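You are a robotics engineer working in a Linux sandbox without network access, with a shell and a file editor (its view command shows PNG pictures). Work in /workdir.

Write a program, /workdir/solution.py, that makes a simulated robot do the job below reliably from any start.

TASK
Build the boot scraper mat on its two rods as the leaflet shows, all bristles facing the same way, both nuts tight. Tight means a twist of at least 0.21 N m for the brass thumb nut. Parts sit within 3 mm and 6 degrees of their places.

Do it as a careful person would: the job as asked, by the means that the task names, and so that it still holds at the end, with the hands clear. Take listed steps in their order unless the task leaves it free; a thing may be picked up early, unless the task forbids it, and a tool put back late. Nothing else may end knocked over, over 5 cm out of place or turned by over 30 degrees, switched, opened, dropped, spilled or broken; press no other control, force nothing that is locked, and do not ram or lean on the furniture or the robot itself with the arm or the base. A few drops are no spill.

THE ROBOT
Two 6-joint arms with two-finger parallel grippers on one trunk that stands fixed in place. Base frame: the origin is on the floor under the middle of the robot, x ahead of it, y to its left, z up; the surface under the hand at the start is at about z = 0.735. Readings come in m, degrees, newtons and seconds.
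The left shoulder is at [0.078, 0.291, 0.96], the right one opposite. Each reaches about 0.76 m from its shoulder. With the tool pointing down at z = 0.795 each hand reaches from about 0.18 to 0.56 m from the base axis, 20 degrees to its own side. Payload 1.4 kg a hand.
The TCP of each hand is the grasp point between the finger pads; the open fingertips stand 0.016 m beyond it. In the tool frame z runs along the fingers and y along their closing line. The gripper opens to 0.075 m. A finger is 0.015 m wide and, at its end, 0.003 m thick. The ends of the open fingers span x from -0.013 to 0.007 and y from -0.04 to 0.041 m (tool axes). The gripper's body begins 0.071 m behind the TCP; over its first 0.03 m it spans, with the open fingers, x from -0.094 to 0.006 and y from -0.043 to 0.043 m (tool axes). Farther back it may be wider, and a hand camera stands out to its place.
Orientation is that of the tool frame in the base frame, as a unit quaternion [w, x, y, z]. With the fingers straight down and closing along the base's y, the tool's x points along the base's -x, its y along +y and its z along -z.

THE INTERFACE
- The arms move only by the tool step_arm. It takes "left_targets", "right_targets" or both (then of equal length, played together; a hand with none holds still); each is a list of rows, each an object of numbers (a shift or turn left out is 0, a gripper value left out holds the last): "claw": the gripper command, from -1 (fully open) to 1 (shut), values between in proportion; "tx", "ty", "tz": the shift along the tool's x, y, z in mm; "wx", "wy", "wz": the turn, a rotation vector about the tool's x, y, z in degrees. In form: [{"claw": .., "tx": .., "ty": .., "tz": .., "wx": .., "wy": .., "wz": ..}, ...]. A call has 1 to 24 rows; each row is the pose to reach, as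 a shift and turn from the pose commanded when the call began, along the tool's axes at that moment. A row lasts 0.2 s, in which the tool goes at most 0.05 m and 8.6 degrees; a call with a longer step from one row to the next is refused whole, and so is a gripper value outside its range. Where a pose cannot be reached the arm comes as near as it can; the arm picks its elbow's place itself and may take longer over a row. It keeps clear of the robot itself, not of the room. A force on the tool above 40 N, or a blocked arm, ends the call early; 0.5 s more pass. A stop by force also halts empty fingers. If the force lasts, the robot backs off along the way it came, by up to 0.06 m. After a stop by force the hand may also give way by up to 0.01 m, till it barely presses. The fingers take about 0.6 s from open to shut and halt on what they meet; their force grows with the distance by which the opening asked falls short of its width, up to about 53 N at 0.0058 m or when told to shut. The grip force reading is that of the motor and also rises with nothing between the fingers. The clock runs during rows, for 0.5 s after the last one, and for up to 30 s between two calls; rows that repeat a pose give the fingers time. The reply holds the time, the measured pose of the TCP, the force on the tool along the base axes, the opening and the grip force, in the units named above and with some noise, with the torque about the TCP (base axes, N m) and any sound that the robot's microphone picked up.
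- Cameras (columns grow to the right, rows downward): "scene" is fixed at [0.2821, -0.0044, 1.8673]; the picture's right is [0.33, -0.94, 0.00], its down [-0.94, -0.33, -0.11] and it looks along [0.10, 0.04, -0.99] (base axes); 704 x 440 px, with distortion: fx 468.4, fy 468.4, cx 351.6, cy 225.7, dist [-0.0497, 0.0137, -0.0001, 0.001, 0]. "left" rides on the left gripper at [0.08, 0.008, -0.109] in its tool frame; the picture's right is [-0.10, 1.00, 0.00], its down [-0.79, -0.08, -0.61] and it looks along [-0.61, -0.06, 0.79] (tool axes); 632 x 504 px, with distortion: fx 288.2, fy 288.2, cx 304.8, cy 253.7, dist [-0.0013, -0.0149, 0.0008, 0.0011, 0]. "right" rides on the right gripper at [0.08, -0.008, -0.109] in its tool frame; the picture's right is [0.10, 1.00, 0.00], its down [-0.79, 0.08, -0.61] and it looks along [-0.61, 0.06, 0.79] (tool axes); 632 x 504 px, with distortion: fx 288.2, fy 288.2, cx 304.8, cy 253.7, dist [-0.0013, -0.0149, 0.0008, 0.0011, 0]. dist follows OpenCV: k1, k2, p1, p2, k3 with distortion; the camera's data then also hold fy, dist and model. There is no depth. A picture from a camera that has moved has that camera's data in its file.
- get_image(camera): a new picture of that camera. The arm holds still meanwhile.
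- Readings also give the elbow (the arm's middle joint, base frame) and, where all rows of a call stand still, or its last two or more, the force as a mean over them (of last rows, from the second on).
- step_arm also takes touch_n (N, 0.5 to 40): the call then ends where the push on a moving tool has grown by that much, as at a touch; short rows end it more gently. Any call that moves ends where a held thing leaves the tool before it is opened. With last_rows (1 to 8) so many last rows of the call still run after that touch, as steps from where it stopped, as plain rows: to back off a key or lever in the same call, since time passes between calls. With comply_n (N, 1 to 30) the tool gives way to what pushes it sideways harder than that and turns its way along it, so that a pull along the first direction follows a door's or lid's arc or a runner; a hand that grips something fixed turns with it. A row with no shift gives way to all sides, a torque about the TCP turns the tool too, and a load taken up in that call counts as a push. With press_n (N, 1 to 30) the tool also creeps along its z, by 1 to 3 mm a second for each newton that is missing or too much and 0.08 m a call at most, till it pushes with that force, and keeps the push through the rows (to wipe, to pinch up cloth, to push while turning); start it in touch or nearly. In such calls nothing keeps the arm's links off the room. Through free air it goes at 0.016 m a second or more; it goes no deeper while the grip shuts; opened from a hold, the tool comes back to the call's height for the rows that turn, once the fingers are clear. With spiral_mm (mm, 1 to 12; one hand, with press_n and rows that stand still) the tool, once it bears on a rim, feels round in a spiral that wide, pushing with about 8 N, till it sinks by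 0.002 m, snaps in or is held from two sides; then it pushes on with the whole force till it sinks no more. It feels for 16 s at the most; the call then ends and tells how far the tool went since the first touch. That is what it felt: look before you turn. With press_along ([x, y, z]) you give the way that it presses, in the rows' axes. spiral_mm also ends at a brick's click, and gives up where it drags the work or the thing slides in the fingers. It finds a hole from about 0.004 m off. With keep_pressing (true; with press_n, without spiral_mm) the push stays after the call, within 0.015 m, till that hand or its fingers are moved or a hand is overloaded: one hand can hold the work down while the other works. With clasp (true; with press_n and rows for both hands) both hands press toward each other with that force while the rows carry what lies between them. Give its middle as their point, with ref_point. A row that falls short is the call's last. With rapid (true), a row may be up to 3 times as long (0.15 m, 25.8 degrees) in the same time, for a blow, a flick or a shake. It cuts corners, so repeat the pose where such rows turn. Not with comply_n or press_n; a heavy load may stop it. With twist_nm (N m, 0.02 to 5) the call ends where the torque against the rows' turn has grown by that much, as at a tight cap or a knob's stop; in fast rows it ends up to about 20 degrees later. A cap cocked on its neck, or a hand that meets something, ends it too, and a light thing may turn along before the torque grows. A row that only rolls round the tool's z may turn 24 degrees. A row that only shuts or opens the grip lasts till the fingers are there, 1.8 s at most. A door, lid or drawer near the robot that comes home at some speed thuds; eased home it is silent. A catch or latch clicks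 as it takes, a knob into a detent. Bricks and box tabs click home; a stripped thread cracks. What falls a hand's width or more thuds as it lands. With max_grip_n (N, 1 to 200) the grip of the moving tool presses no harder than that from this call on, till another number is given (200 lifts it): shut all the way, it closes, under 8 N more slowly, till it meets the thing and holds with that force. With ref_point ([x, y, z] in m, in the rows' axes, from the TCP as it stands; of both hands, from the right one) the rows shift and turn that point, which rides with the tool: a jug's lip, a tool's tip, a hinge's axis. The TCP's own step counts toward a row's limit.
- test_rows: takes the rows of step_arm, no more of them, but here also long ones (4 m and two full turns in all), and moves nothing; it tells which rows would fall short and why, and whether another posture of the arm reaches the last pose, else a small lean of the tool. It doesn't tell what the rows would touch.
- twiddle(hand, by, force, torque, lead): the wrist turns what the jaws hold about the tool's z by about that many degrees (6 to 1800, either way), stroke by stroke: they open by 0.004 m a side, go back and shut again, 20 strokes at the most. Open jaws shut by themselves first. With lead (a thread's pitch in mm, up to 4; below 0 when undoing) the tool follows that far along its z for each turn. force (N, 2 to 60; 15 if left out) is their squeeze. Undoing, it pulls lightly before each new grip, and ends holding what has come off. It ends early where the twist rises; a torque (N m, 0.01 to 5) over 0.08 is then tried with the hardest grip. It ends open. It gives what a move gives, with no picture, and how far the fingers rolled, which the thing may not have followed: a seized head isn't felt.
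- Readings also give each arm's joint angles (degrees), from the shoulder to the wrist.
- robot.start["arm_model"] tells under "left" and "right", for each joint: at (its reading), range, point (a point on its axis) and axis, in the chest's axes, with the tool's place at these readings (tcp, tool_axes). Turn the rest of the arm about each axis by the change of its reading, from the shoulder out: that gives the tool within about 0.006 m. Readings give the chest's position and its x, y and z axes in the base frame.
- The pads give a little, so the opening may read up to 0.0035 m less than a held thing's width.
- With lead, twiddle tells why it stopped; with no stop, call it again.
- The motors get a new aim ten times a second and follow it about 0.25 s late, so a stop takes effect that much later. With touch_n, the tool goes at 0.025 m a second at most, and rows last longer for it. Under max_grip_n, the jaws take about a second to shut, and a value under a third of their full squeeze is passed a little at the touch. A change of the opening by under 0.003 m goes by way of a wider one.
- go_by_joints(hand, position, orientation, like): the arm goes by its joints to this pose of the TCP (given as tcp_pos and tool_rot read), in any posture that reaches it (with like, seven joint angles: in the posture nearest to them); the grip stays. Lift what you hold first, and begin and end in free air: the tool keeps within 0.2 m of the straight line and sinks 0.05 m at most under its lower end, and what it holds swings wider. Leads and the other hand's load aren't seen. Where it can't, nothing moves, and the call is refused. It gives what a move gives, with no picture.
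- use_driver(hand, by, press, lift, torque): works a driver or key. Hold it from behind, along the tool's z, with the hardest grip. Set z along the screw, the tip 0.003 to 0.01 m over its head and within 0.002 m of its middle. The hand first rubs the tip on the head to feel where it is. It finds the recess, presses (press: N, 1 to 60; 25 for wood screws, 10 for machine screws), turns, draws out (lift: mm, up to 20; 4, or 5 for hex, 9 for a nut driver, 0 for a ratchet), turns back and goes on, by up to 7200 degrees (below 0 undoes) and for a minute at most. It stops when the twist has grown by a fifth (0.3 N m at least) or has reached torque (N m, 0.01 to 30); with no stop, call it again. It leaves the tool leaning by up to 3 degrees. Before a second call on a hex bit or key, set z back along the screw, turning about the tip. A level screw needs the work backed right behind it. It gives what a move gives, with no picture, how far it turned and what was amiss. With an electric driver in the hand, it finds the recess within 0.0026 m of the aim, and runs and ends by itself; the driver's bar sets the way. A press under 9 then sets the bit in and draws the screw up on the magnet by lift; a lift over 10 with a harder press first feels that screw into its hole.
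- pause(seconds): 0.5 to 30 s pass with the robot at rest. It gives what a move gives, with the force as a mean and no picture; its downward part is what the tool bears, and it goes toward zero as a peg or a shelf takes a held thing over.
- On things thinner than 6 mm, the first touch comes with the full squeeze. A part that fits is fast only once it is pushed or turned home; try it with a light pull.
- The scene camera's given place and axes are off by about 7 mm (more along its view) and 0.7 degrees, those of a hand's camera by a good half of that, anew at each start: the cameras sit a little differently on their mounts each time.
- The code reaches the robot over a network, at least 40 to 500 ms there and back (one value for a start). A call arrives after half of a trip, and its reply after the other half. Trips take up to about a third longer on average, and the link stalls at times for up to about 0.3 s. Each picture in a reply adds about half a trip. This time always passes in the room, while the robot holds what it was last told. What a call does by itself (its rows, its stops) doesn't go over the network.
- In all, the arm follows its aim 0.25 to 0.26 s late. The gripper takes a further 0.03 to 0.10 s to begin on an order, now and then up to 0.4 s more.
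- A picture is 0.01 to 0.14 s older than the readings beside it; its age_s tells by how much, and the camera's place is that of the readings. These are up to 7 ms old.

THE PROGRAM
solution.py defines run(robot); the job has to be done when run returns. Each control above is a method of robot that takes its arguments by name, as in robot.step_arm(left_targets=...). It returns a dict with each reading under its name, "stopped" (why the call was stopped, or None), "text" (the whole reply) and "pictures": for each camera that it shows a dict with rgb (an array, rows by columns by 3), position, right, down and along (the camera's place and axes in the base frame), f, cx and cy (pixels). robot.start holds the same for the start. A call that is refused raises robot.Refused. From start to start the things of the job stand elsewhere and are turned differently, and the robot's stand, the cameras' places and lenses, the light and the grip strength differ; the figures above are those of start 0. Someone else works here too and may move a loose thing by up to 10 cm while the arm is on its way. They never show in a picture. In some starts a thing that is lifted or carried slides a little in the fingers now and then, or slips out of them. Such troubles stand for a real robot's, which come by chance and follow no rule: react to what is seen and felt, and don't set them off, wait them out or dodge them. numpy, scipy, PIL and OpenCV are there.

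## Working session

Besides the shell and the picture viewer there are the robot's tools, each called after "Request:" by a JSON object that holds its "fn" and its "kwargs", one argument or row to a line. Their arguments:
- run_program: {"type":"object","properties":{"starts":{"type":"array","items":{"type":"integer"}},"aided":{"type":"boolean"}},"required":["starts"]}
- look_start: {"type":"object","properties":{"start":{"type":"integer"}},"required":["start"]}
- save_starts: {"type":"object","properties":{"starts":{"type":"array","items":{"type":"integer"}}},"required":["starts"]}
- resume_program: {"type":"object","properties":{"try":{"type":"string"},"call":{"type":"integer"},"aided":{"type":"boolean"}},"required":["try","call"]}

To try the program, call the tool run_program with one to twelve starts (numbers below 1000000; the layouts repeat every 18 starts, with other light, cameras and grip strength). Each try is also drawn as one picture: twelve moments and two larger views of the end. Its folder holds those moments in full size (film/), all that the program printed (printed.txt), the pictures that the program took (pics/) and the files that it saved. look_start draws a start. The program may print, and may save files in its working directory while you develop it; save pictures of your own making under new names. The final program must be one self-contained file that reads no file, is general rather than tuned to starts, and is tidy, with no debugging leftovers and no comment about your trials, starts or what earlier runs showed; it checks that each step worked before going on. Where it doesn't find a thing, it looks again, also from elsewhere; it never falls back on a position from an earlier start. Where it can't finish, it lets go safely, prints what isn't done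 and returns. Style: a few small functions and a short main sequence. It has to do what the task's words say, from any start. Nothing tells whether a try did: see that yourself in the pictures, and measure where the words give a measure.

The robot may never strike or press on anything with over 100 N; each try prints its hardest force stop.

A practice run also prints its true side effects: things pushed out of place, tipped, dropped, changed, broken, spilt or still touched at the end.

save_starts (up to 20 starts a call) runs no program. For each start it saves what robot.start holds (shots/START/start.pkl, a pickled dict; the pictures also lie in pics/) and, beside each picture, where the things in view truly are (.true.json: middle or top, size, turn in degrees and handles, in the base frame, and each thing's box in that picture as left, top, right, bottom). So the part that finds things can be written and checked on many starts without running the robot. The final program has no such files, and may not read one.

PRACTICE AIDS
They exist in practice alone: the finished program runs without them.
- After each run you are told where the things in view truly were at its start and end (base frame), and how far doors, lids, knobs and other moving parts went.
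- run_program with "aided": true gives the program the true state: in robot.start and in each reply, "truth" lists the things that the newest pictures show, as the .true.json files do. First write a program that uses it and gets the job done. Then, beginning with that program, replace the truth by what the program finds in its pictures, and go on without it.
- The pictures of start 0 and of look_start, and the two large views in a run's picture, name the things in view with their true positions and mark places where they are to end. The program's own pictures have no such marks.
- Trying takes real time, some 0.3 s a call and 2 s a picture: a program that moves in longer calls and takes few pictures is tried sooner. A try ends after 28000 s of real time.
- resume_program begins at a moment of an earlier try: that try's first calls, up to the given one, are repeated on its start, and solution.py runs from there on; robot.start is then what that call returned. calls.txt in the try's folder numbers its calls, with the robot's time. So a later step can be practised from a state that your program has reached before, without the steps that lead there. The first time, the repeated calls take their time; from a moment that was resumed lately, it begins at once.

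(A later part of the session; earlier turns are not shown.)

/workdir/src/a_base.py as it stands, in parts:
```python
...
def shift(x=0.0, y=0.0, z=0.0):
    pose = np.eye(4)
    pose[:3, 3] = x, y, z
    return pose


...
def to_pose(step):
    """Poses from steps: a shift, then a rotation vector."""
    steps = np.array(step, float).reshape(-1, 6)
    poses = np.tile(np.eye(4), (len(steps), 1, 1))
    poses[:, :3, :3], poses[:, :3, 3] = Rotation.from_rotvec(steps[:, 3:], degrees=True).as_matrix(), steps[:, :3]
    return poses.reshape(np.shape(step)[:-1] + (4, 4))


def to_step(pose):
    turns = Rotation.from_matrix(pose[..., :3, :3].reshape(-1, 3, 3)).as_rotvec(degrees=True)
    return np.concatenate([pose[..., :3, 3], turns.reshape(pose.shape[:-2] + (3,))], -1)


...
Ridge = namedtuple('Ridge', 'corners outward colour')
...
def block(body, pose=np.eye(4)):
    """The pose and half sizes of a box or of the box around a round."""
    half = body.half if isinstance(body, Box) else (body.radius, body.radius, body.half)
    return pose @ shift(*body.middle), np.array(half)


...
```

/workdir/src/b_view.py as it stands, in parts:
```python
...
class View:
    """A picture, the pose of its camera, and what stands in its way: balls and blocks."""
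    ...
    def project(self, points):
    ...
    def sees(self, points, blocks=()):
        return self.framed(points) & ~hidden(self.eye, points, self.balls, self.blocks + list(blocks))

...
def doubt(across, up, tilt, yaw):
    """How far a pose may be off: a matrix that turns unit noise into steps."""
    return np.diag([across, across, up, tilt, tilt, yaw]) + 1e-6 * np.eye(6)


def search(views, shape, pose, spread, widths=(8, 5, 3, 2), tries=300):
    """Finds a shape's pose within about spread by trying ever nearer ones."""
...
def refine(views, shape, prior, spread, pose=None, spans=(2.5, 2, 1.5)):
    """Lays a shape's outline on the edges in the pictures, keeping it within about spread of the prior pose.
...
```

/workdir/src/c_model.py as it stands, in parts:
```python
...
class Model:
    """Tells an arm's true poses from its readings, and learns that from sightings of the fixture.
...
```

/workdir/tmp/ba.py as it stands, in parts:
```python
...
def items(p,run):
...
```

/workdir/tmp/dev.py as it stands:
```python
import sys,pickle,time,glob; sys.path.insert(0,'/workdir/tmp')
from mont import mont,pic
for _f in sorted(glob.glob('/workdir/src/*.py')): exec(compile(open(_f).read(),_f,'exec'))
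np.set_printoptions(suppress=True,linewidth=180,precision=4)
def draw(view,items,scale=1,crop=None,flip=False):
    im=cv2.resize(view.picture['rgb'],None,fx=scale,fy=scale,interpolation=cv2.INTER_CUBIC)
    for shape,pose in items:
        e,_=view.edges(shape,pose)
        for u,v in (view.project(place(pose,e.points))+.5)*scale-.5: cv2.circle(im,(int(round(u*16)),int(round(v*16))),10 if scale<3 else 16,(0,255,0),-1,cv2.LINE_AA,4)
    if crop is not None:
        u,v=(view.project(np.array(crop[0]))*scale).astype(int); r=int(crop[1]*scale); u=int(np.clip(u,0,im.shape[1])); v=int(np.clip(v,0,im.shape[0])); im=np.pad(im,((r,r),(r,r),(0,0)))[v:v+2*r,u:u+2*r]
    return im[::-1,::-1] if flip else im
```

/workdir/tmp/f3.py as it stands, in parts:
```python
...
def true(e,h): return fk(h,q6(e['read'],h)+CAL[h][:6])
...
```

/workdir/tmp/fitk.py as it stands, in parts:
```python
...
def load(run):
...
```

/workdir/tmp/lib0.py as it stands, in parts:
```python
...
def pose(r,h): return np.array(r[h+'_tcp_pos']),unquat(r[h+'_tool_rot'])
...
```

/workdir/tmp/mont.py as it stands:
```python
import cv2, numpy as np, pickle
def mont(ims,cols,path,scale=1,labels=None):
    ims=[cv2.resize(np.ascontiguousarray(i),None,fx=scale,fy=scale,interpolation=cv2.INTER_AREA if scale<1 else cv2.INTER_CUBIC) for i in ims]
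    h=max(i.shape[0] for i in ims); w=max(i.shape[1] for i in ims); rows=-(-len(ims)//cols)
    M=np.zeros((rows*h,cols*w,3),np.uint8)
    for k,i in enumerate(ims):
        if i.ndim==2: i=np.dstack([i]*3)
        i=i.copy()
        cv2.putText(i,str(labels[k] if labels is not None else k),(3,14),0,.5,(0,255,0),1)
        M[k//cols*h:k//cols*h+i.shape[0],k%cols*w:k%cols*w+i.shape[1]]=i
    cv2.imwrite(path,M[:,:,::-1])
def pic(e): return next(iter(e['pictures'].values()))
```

```bash
cd /workdir && cat > tmp/g5.py <<'E'
from dev import *
M=pickle.load(open('tmp/mounts.pkl','rb')); ims=[]
for key,(mount,pics) in M.items():
    A=np.array([p['rgb'] for p in pics]).astype(np.float32); hi=np.percentile(A,80,axis=0); g=hi[...,1]
    p=pics[0]; K=np.array([[p['f'],0,p['cx']],[0,p['fy'],p['cy']],[0,0,1]])
    v=View(dict(p,rgb=hi.astype('u1')),mount,np.array([170,150,120.]))
    def ray(u,w):
        x,y=cv2.undistortPoints(np.array([[[u,w]]],float),K,np.array(p['dist'],float))[0,0]; return mount[:3,:3]@[x,y,1]
    print(key,mount[:3,3]*1e3)
    for side in (1,-1):
        u0,w0=v.project(np.array([.002,side*.039,.012])); inner=[];outer=[]
        for w in list(range(int(w0)-9,int(w0)+10,2))+list(range(int(w0)+12,int(w0)+125,12)):
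            zs=np.linspace(.016,-.05,60); c=v.project(np.c_[0*zs+.005,0*zs+side*.039,zs]); u=int(np.interp(w,c[:,1],c[:,0]))
            row=g[w]; u=u-3+row[u-3:u+4].argmin()
            if row[u]>70: continue
            e=[]
            for d in (-side,side):
                k=u
                while row[k]<90 and 5<k<625: k+=d
                s=np.gradient(row); j=k-3+np.abs(s[k-3:k+4]).argmax(); a,b,c=np.abs(s[j-1:j+2]); e.append(j+.5*(a-c)/(a-2*b+c))
            r=ray(e[0],w); X=v.eye+r*(side*.0375-v.eye[1])/r[1]; inner.append((X[2]*1e3,X[0]*1e3))
            r=ray(e[1],w); X=v.eye+r*(.007-v.eye[0])/r[0]; outer.append((X[2]*1e3,abs(X[1])*1e3-37.5))
        print(' in ',' '.join('%.0f:%.1f'%x for x in inner)); print(' out',' '.join('%.0f:%.1f'%x for x in outer))
    im=cv2.resize(np.clip(np.median(A,0)*2.2,0,255).astype('u1'),None,fx=3,fy=3,interpolation=cv2.INTER_CUBIC)
    for side in (1,-1):
        for X in [(.007,.0375,z) for z in np.arange(.016,-.05,-.004)]+[(-.004,.0375,.016),(-.02,.0375,0),(-.039,.0375,-.02),(.007,.0405,.016)]:
            u,w=(v.project(np.array(X)*[1,side,1])+.5)*3-.5; cv2.circle(im,(int(u),int(w)),1,(0,255,0),-1)
    ims.append(im[190*3:400*3,100*3:540*3])
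mont(ims[1:3],1,'tmp/a.png')
E
python3 tmp/g5.py
```

```text
('004_start0', 'left') [  82.9857    8.7217 -110.9059]
 in  11:8.6 15:4.7 16:3.4 16:2.1 16:1.1 15:0.1 15:-1.3 16:-2.6 16:-4.1 15:-4.9 14:-6.1 9:-10.4 4:-14.4 -1:-18.4 -7:-21.0 -12:-23.9 -17:-26.7 -22:-29.4 -27:-32.2 -32:-34.5
 out 13:2.3 11:2.6 9:3.2 7:3.3 6:3.8 4:4.0 2:4.4 0:4.8 -2:5.0 -3:5.4 -6:5.8 -15:7.9 -23:11.4 -30:14.6 -37:17.4 -43:20.0 -49:22.1 -54:23.0 -58:23.0 -62:23.1
 in  16:3.8 16:2.5 16:1.3 16:-0.1 16:-1.5 16:-2.7 16:-4.1 16:-5.4 16:-6.4 14:-7.6 10:-12.1 5:-16.8 -0:-20.6 -6:-24.3 -11:-27.8 -16:-31.4 -20:-34.8 -25:-38.1 -30:-41.2
 out 11:1.8 10:2.1 8:2.5 6:2.7 4:3.0 3:3.3 1:3.5 -0:3.8 -2:4.1 -4:4.5 -13:6.1 -20:8.9 -27:11.8 -34:14.4 -40:16.8 -45:19.0 -50:21.2 -55:23.0 -59:23.1
('004_start0', 'right') [  78.0269   -1.9685 -109.3331]
 in  16:5.0 16:3.8 16:2.6 16:1.3 16:-0.0 16:-1.1 16:-2.3 15:-3.3 15:-4.4 14:-5.3 13:-6.2 8:-10.3 4:-14.6 -2:-18.0 -7:-21.8 -12:-24.8 -17:-28.0 -21:-31.2 -26:-34.0 -31:-36.9
 out 13:3.4 11:3.8 9:4.1 8:4.3 6:4.7 4:5.0 3:5.3 2:8.4 -0:5.8 -2:8.2 -4:6.6 -13:8.6 -20:11.9 -27:14.8 -33:17.3 -39:19.8 -44:24.6 -49:24.2 -54:25.0 -58:25.1
 in  22:2.3 22:1.1 22:-0.1 21:-1.2 21:-2.3 21:-3.5 21:-4.8 22:-6.2 21:-7.2 21:-8.0 19:-9.0 15:-13.7 10:-17.7 5:-21.6 -1:-24.9 -6:-28.2 -11:-31.5 -16:-34.7 -21:-37.4 -26:-40.2
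 out 13:1.8 11:2.2 9:2.5 7:2.8 5:3.2 3:3.5 1:3.8 -0:4.2 -2:4.5 -4:4.7 -6:5.2 -15:8.1 -24:11.5 -31:14.6 -38:17.4 -44:19.9 -49:21.3 -54:21.5 -58:21.5 -62:21.4
('004_start3', 'left') [ 70.5311   7.7657 -99.0514]
 in  15:5.1 15:4.0 16:2.8 15:1.8 15:0.8 15:-0.1 15:-1.2 15:-2.3 15:-3.3 15:-4.2 14:-5.1 10:-9.1 5:-12.7 1:-16.6 -3:-19.7 -8:-22.3 -22:-30.1 -26:-32.7
 out 11:3.6 9:4.0 7:4.3 6:4.6 4:4.8 2:5.1 1:5.4 -1:5.7 -2:6.1 -4:6.3 -6:6.6 -14:8.8 -22:11.9 -28:14.7 -34:17.2 -40:19.4 -53:23.0 -56:23.0
 in  19:2.6 19:1.5 19:0.4 19:-0.9 19:-2.1 19:-3.3 19:-4.3 19:-5.3 18:-6.2 18:-6.9 16:-7.9 12:-11.8 7:-15.8 3:-19.7 -2:-22.9 -6:-26.2 -11:-29.0 -16:-32.3 -20:-35.1 -24:-37.9
 out 12:2.2 10:2.6 9:2.8 7:3.2 6:3.5 4:3.7 3:3.9 1:4.1 -0:4.5 -2:4.7 -4:5.1 -11:6.7 -18:9.6 -25:12.2 -30:14.5 -35:16.8 -40:18.8 -45:20.7 -49:22.4 -53:23.7
('004_start3', 'right') [  82.2865  -11.0469 -105.7152]
 in  31:-7.0 32:-9.1 15:2.0 14:0.9 14:-0.4 15:-1.6 15:-3.0 14:-4.2 14:-5.4 13:-6.7 9:-10.9 4:-15.3 -0:-19.5 -6:-22.4 -11:-26.0 -16:-29.3 -20:-32.2 -25:-35.5 -29:-38.5
 out 16:37.2 12:19.3 8:5.4 6:2.5 5:2.9 3:3.0 2:6.1 0:3.7 -1:3.9 -3:4.3 -12:5.7 -19:7.9 -25:10.8 -32:13.3 -37:15.8 -42:18.0 -47:20.0 -52:21.9 -56:23.6
 in  14:4.0 14:2.8 15:1.4 14:0.4 14:-0.7 14:-1.9 14:-3.1 15:-4.6 14:-5.9 9:-9.9 5:-14.7 -0:-17.8 -5:-21.2 -10:-24.2 -15:-27.3 -21:-29.6 -25:-32.0 -30:-34.5
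 out 9:2.3 7:2.6 6:2.9 4:3.2 2:3.5 1:3.9 -1:4.2 -3:4.5 -5:4.9 -14:6.5 -21:9.4 -29:12.4 -35:15.0 -41:17.6 -46:19.7 -51:21.6 -55:22.3 -59:22.4
```

View /workdir/tmp/a.png

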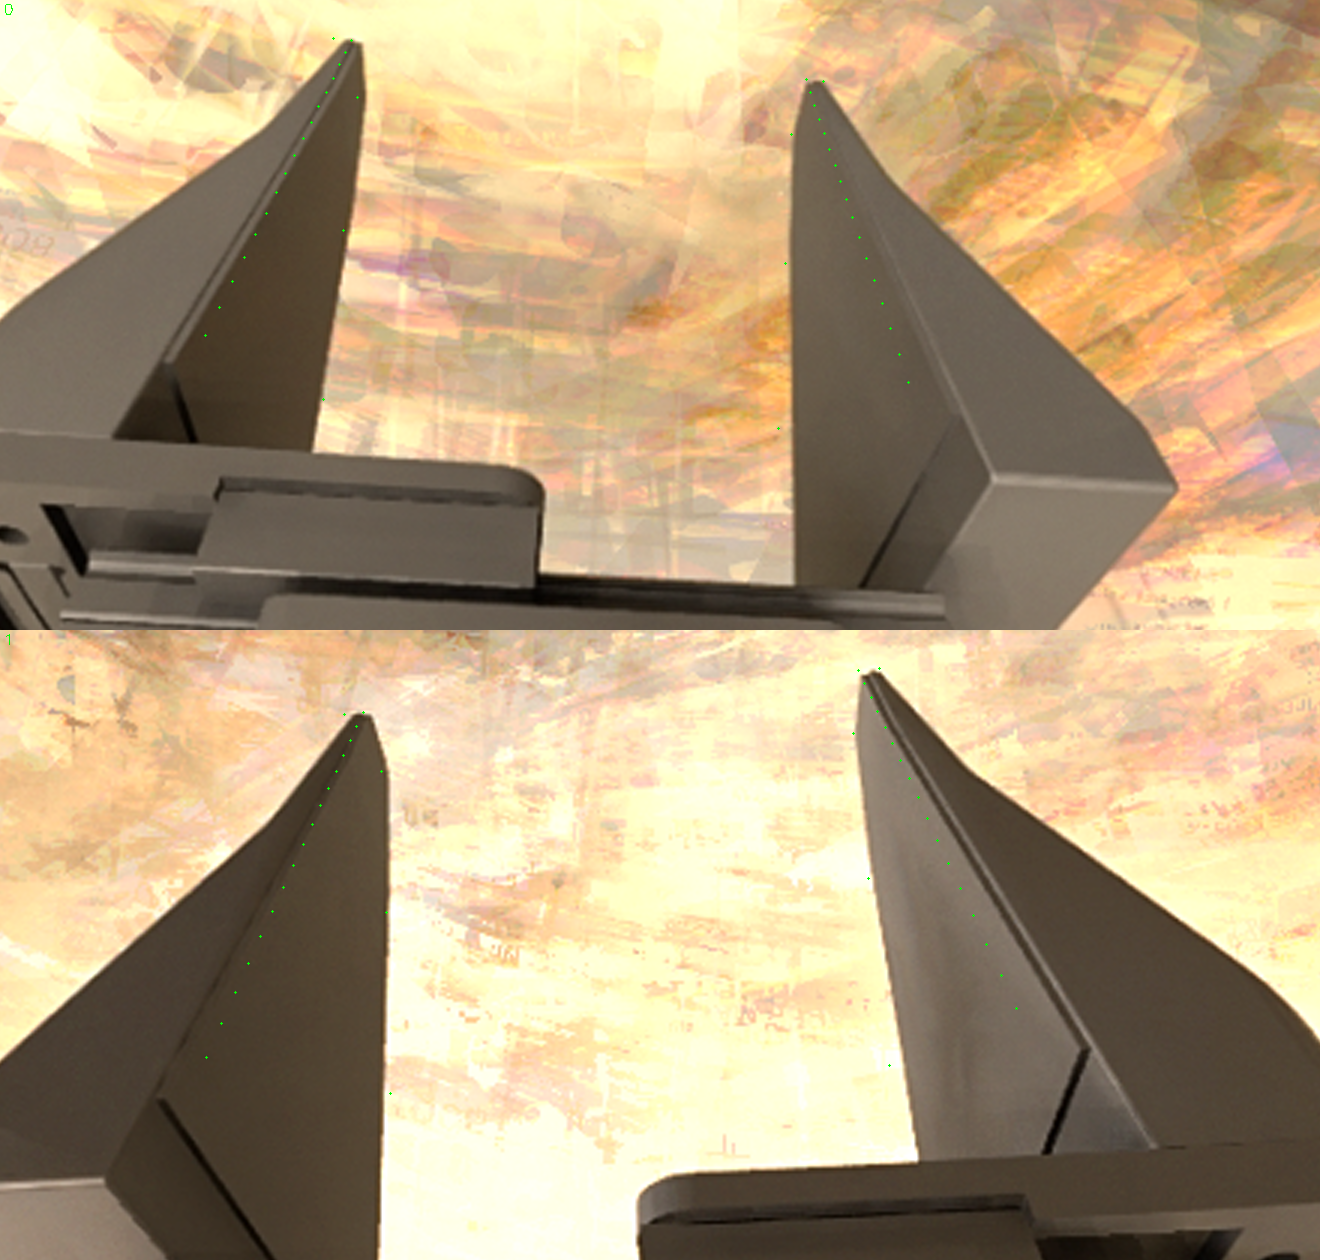

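```bash
cd /workdir && cat >> src/a_base.py <<'E'


def finger_edges(opening):
    """The rims of the two fingers as the hand's own camera sees them, in the tool's frame."""
    outer = np.array([(7, 2.3, 12), (7, 5.9, -8), (7, 10.1, -20), (7, 19.7, -45)]) / 1000
    inner = np.array([(-6.3, 0, 14.2), (-16, 0, 4), (-23, 0, -6), (-34.5, 0, -25)]) / 1000
    tip = np.array([(7, 1.6, 13.6), (7, 0.2, 13.6)]) / 1000
    return [Ridge((corners + [0, opening / 2, 0]) * [1, side, 1], np.multiply(outward, [1, side, 1]), 'black')
            for side in (1, -1) for corners, outward in ((outer, (0, 1, 0)), (inner, (0, -1, 0)), (tip, (0, 0, 1)))]
E
cat > tmp/g6.py <<'E'
from dev import *
M=pickle.load(open('tmp/mounts.pkl','rb')); ims=[]; sc=np.array([1e3]*3+[1]*3); E={'left':[],'right':[]}
def fit(p,lens):
    v=View(p,lens,np.array([170,150,120.])); sp=to_step(lens@to_pose(1e-3*doubt(.004,.006,.4,.4))@inv(lens)).T*1e3
    T=search([v],finger_edges(.075),np.eye(4),sp); f=refine([v],finger_edges(.075),np.eye(4),sp,T); return v,f
for s in range(18):
    S=pickle.load(open(f'shots/{s}/start.pkl','rb'))
    for h in ('left','right'):
        m=Model(h,S); t=time.time(); v,f=fit(S['pictures'][h],m.lens); mount=inv(f.pose)@m.lens; E[h].append(to_step(inv(m.lens)@mount)*sc)
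        print(s,h,round(f.support,2),E[h][-1].round(1),round(time.time()-t,2))
        if ('004_start%d'%s,h) in M:
            mt,pics=M['004_start%d'%s,h]; print('   cal',(to_step(inv(m.lens)@mt)*sc).round(1))
            for p in pics[:4]:
                v,f=fit(p,m.lens); print('      ',round(f.support,2),(to_step(inv(m.lens)@inv(f.pose)@m.lens)*sc).round(1),'tcp off',((inv(mt)[:3,3]-(inv(m.lens)@f.pose)[:3,3])*1e3).round(1))
            ims.append(draw(v,[(finger_edges(.075),f.pose)],3)[190*3:400*3,100*3:540*3])
for h in E: print(np.mean(E[h],0),np.std(E[h],0))
mont(ims[1:3],1,'tmp/a.png')
E
python3 tmp/g6.py
```

```text
0 left 0.89 [-0.  -0.7 -3.   0.2  0.1  0.4] 0.08
   cal [ 0.5 -1.2 -2.6 -0.1  0.  -0.1]
       0.9 [-0.1 -1.1 -2.8  0.   0.1  0.4] tcp off [-0.3 -0.3 -0.2]
       0.93 [ 0.1 -0.8 -2.9  0.2  0.   0.3] tcp off [-0.3 -0.3 -0.3]
       0.93 [ 0.1 -0.8 -2.9  0.2  0.1  0.3] tcp off [-0.3 -0.3 -0.3]
       0.93 [ 0.1 -0.8 -2.8  0.1  0.   0.4] tcp off [-0.3 -0.2 -0.2]
0 right 0.92 [ 4.4  5.1 -1.  -0.1  0.3 -0. ] 0.09
   cal [ 5.2  2.9  1.  -0.4  0.3 -0.1]
       0.93 [ 4.4  5.1 -1.1 -0.1  0.2 -0.1] tcp off [-0.8  1.5 -2.1]
       0.94 [ 4.6  5.1 -1.  -0.1  0.2 -0.1] tcp off [-0.8  1.4 -2.1]
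       0.93 [ 4.7  5.3 -1.1  0.   0.2 -0.1] tcp off [-0.8  1.4 -2.1]
       0.89 [ 4.6  5.3 -1.2 -0.   0.2 -0.1] tcp off [-0.8  1.5 -2.2]
1 left 0.87 [-1.6 -2.1 10.   0.2  0.1  0.1] 0.09
1 right 0.93 [ 3.   0.4 -4.6  0.1  0.2 -0.1] 0.07
2 left 0.9 [-0.9  2.6 -3.9  0.4  0.   0.3] 0.08
2 right 0.88 [-0.8  3.6 -2.3  0.1  0.  -0.1] 0.06
3 left 0.88 [-0.5  2.5 12.8  0.2  0.  -0.1] 0.06
   cal [ 0.2  1.2 14.   0.2 -0.  -0.1]
       0.8 [-0.5  2.3 12.8  0.2  0.  -0. ] tcp off [-0.5  1.1 -1.1]
       0.88 [-0.5  2.4 12.9  0.2  0.  -0.1] tcp off [-0.5  1.2 -1.1]
       0.89 [-0.5  2.5 12.8  0.2  0.  -0.1] tcp off [-0.5  1.2 -1.1]
       0.88 [-0.5  2.4 12.8  0.1  0.  -0.1] tcp off [-0.5  1.2 -1.1]
3 right 0.49 [ -1.9 -18.6   6.2   0.5  -0.2  -0.3] 0.08
   cal [-3.1 -4.   0.7 -0.  -0.1  0. ]
       0.9 [-3.3 -4.7  1.5  0.2  0.  -0.1] tcp off [ 0.1 -1.3  0.8]
       0.89 [-3.3 -4.8  1.7  0.3  0.  -0.1] tcp off [ 0.1 -1.5  1. ]
       0.87 [-3.6 -4.8  1.6  0.2  0.1 -0.1] tcp off [ 0.  -1.3  0.9]
       0.9 [-3.4 -4.8  1.6  0.2  0.  -0. ] tcp off [ 0.1 -1.4  0.9]
4 left 0.84 [-2.5  1.7  6.2 -0.   0.1  0.2] 0.08
4 right 0.91 [ 2.  -0.9  1.2 -0.1  0.2  0. ] 0.07
5 left 0.86 [-2.7 -1.6 -2.5  0.3  0.2  0.4] 0.07
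5 right 0.9 [ 0.7  0.8  0.1 -0.   0.1 -0.1] 0.06
6 left 0.9 [-0.3 -0.3  4.7  0.1  0.2  0.3] 0.06
6 right 0.87 [ 1.6  0.4  5.8  0.1  0.2 -0.3] 0.07
7 left 0.75 [ 0.5 -1.3 -6.2  0.3 -0.   0.1] 0.06
7 right 0.93 [ 1.8  0.4 -5.8 -0.2  0.4  0.2] 0.06
8 left 0.86 [-1.8  0.1 -1.2  0.3 -0.1 -0. ] 0.06
8 right 0.87 [ 3.9  4.  -3.3  0.2  0.2 -0. ] 0.06
9 left 0.89 [-0.1  1.4 -0.1  0.  -0.3 -0.2] 0.06
9 right 0.87 [ 0.1 -3.4  4.  -0.2 -0.1 -0.4] 0.07
10 left 0.87 [-4.4 -0.1  2.2  0.3 -0.2  0. ] 0.07
10 right 0.81 [ 0.2  3.4  7.2  0.5 -0.  -0.5] 0.07
11 left 0.93 [ 0.7  1.5  0.2  0.2  0.  -0.2] 0.07
11 right 0.9 [ 1.9  5.8 -3.8 -0.   0.4  0.4] 0.06
12 left 0.78 [ 2.5 -1.   9.2 -0.   0.2  0.2] 0.07
12 right 0.86 [-1.5  2.7  2.8 -0.1  0.1  0.2] 0.08
13 left 0.91 [ 1.9  3.2  5.   0.   0.1 -0. ] 0.07
13 right 0.87 [ 1.8  0.2  2.1 -0.1  0.2  0.2] 0.07
14 left 0.89 [ 0.  -1.7  0.2  0.1  0.2  0.3] 0.06
14 right 0.53 [ -3.1 -13.1   5.9   0.4  -0.1  -0.2] 0.07
15 left 0.88 [3.5 3.2 1.  0.3 0.3 0.4] 0.07
15 right 0.87 [-3.8 -2.4  6.6  0.2 -0.1 -0.3] 0.07
16 left 0.88 [ 0.6 -2.1  1.9  0.   0.1  0.1] 0.06
16 right 0.93 [-1.  -1.  -2.5  0.4  0.  -0.2] 0.08
17 left 0.88 [-0.4 -2.1 -8.9  0.3  0.1  0. ] 0.06
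17 right 0.86 [-4.2 -0.   3.   0.1  0.2  0.1] 0.08
[-0.3043  0.1786  1.5452  0.1729  0.0764  0.1284] [1.8456 1.8573 5.53   0.1215 0.1429 0.1782]
[ 0.2835 -0.7005  1.2053  0.096   0.108  -0.0765] [2.4642 5.9355 4.1373 0.2265 0.1598 0.2293]
```

```bash
cd /workdir && cat > tmp/g7.py <<'E'
from dev import *
import json
OFF={0:(0,0),14:(0,0),16:(0,0),1:(0,.05),11:(0,.05),2:(.05,0),9:(.05,0),3:(.1,0),8:(.1,0),4:(0,-.05),5:(0,-.15),6:(.05,-.05),7:(-.1,-.05),10:(-.05,0),12:(-.05,-.1),13:(-.05,-.05),15:(.05,-.15),17:(.1,.05)}
TR={}
for s in range(18):
    d={}
    for f in glob.glob(f'shots/{s}/pics/*.true.json'):
        J=json.load(open(f)); J=J if isinstance(J,list) else J.get('things',J)
        for t in J: d[t['name'],tuple(t['centre'])]=t
    x0,y0=.4765+OFF[s][0],-.035+OFF[s][1]; TR[s]=(x0,y0,list(d.values()))
    print(s,len(d),'|',' '.join('%s(%.0f,%.0f,z%.0f,y%.0f,t%.0f)'%(t['name'].split()[-1][:2],(t['centre'][0]-x0)*1e3,(t['centre'][1]-y0)*1e3,(t['foot_top_z'][0]-.747)*1e3,t['yaw'],t['tilt']) for t in d.values() if t['tilt'] or (abs(t['foot_top_z'][0]-.747)>.0015 and 'washer' not in t['name']) or (t['size'][0]>.2 and abs(t['yaw'])>8)))
pickle.dump(TR,open('tmp/truth.pkl','wb'))
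P,poses=pickle.load(open('tmp/ba.pkl','rb')); D=pickle.load(open('tmp/views.pkl','rb'))
V=[View(p,T,np.array([170,150,120.]),B,[block(b) for b in [BASE]+RAILS]) for (p,_,B,r,i,hh,read),T in zip(D,poses) if r=='004_start0']
def nut(r,z0,z1,rc): return [Round((0,0,(z0+z1)/2),r,(z1-z0)/2,'brass'),Round((0,0,z1),.0035,0,'')]
p=np.array([[.05,.03,.008]]); W=[v for v in V if v.sees(p)[0]]
T=search(W[:6],nut(.015,.005,.013,.008),shift(.05,.03,0),doubt(.005,.002,0,0))
for r in (.014,.015,.016):
  for h in (.005,.006,.007,.008,.009):
    f=refine(W,nut(r,.005,.005+h,.008),T,doubt(.005,.004,0,0)); print(r,h,round(f.support,3),f.pose[:3,3]*1e3,'top',round((f.pose[2,3]+.005+h)*1e3,1))
E
python3 tmp/g7.py
```

```text
0 16 | sl(-29,-394,z0,y178,t0)
1 16 | ba(-46,446,z-12,y-172,t0) sl(-22,-398,z0,y170,t0)
2 16 | ba(-22,462,z-12,y66,t3) sl(-57,-426,z-12,y174,t12)
3 16 | ba(-73,303,z0,y-178,t0) ba(-57,415,z-14,y-162,t11) sl(-34,-439,z-12,y59,t4)
4 16 | sl(-90,-426,z-12,y40,t6)
5 16 | 
6 16 | sl(3,-413,z-12,y-24,t8)
7 16 | ba(-63,413,z-14,y155,t9)
8 16 | ba(-60,438,z-14,y156,t7)
9 16 | ba(-75,401,z0,y-179,t0) sl(-38,-431,z-12,y129,t5)
10 16 | sl(-60,-414,z-12,y-161,t9)
11 16 | ba(51,368,z0,y173,t0) sl(-68,-429,z-12,y29,t6)
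12 16 | ba(-3,379,z0,y173,t0) sl(-50,-444,z-12,y31,t5)
13 16 | sl(-13,-440,z-12,y22,t6)
14 16 | ba(-62,286,z0,y-174,t0) sl(1,-415,z-12,y23,t8)
15 16 | ba(-74,441,z-12,y-9,t14)
16 16 | ba(-40,445,z-12,y-177,t0) sl(-50,-431,z-12,y159,t7)
17 16 | ba(-38,437,z-12,y-179,t0) sl(-7,-425,z-12,y15,t9)
0.014 0.005 0.415 [51.496  29.6741  0.2313] top 10.2
0.014 0.006 0.764 [50.7971 29.8794  4.4359] top 15.4
0.014 0.007 0.802 [50.592  29.8409  3.5883] top 15.6
0.014 0.008 0.818 [50.7048 29.8277  2.5346] top 15.5
0.014 0.009 0.841 [50.8412 29.7904  1.4734] top 15.5
0.015 0.005 0.599 [51.2555 30.0571  3.6779] top 13.7
0.015 0.006 0.827 [50.7934 29.9902  3.9907] top 15.0
0.015 0.007 0.846 [50.8483 29.9824  2.989 ] top 15.0
0.015 0.008 0.856 [50.8275 29.9865  2.0158] top 15.0
0.015 0.009 0.858 [50.7375 29.9993  1.0853] top 15.1
0.016 0.005 0.618 [51.6212 30.6613  3.4526] top 13.5
0.016 0.006 0.699 [51.1411 30.5213  3.2908] top 14.3
0.016 0.007 0.713 [50.8276 30.3317  2.6032] top 14.6
0.016 0.008 0.717 [50.6491 30.2987  1.7617] top 14.8
0.016 0.009 0.69 [50.5453 30.2166  0.8436] top 14.8
```

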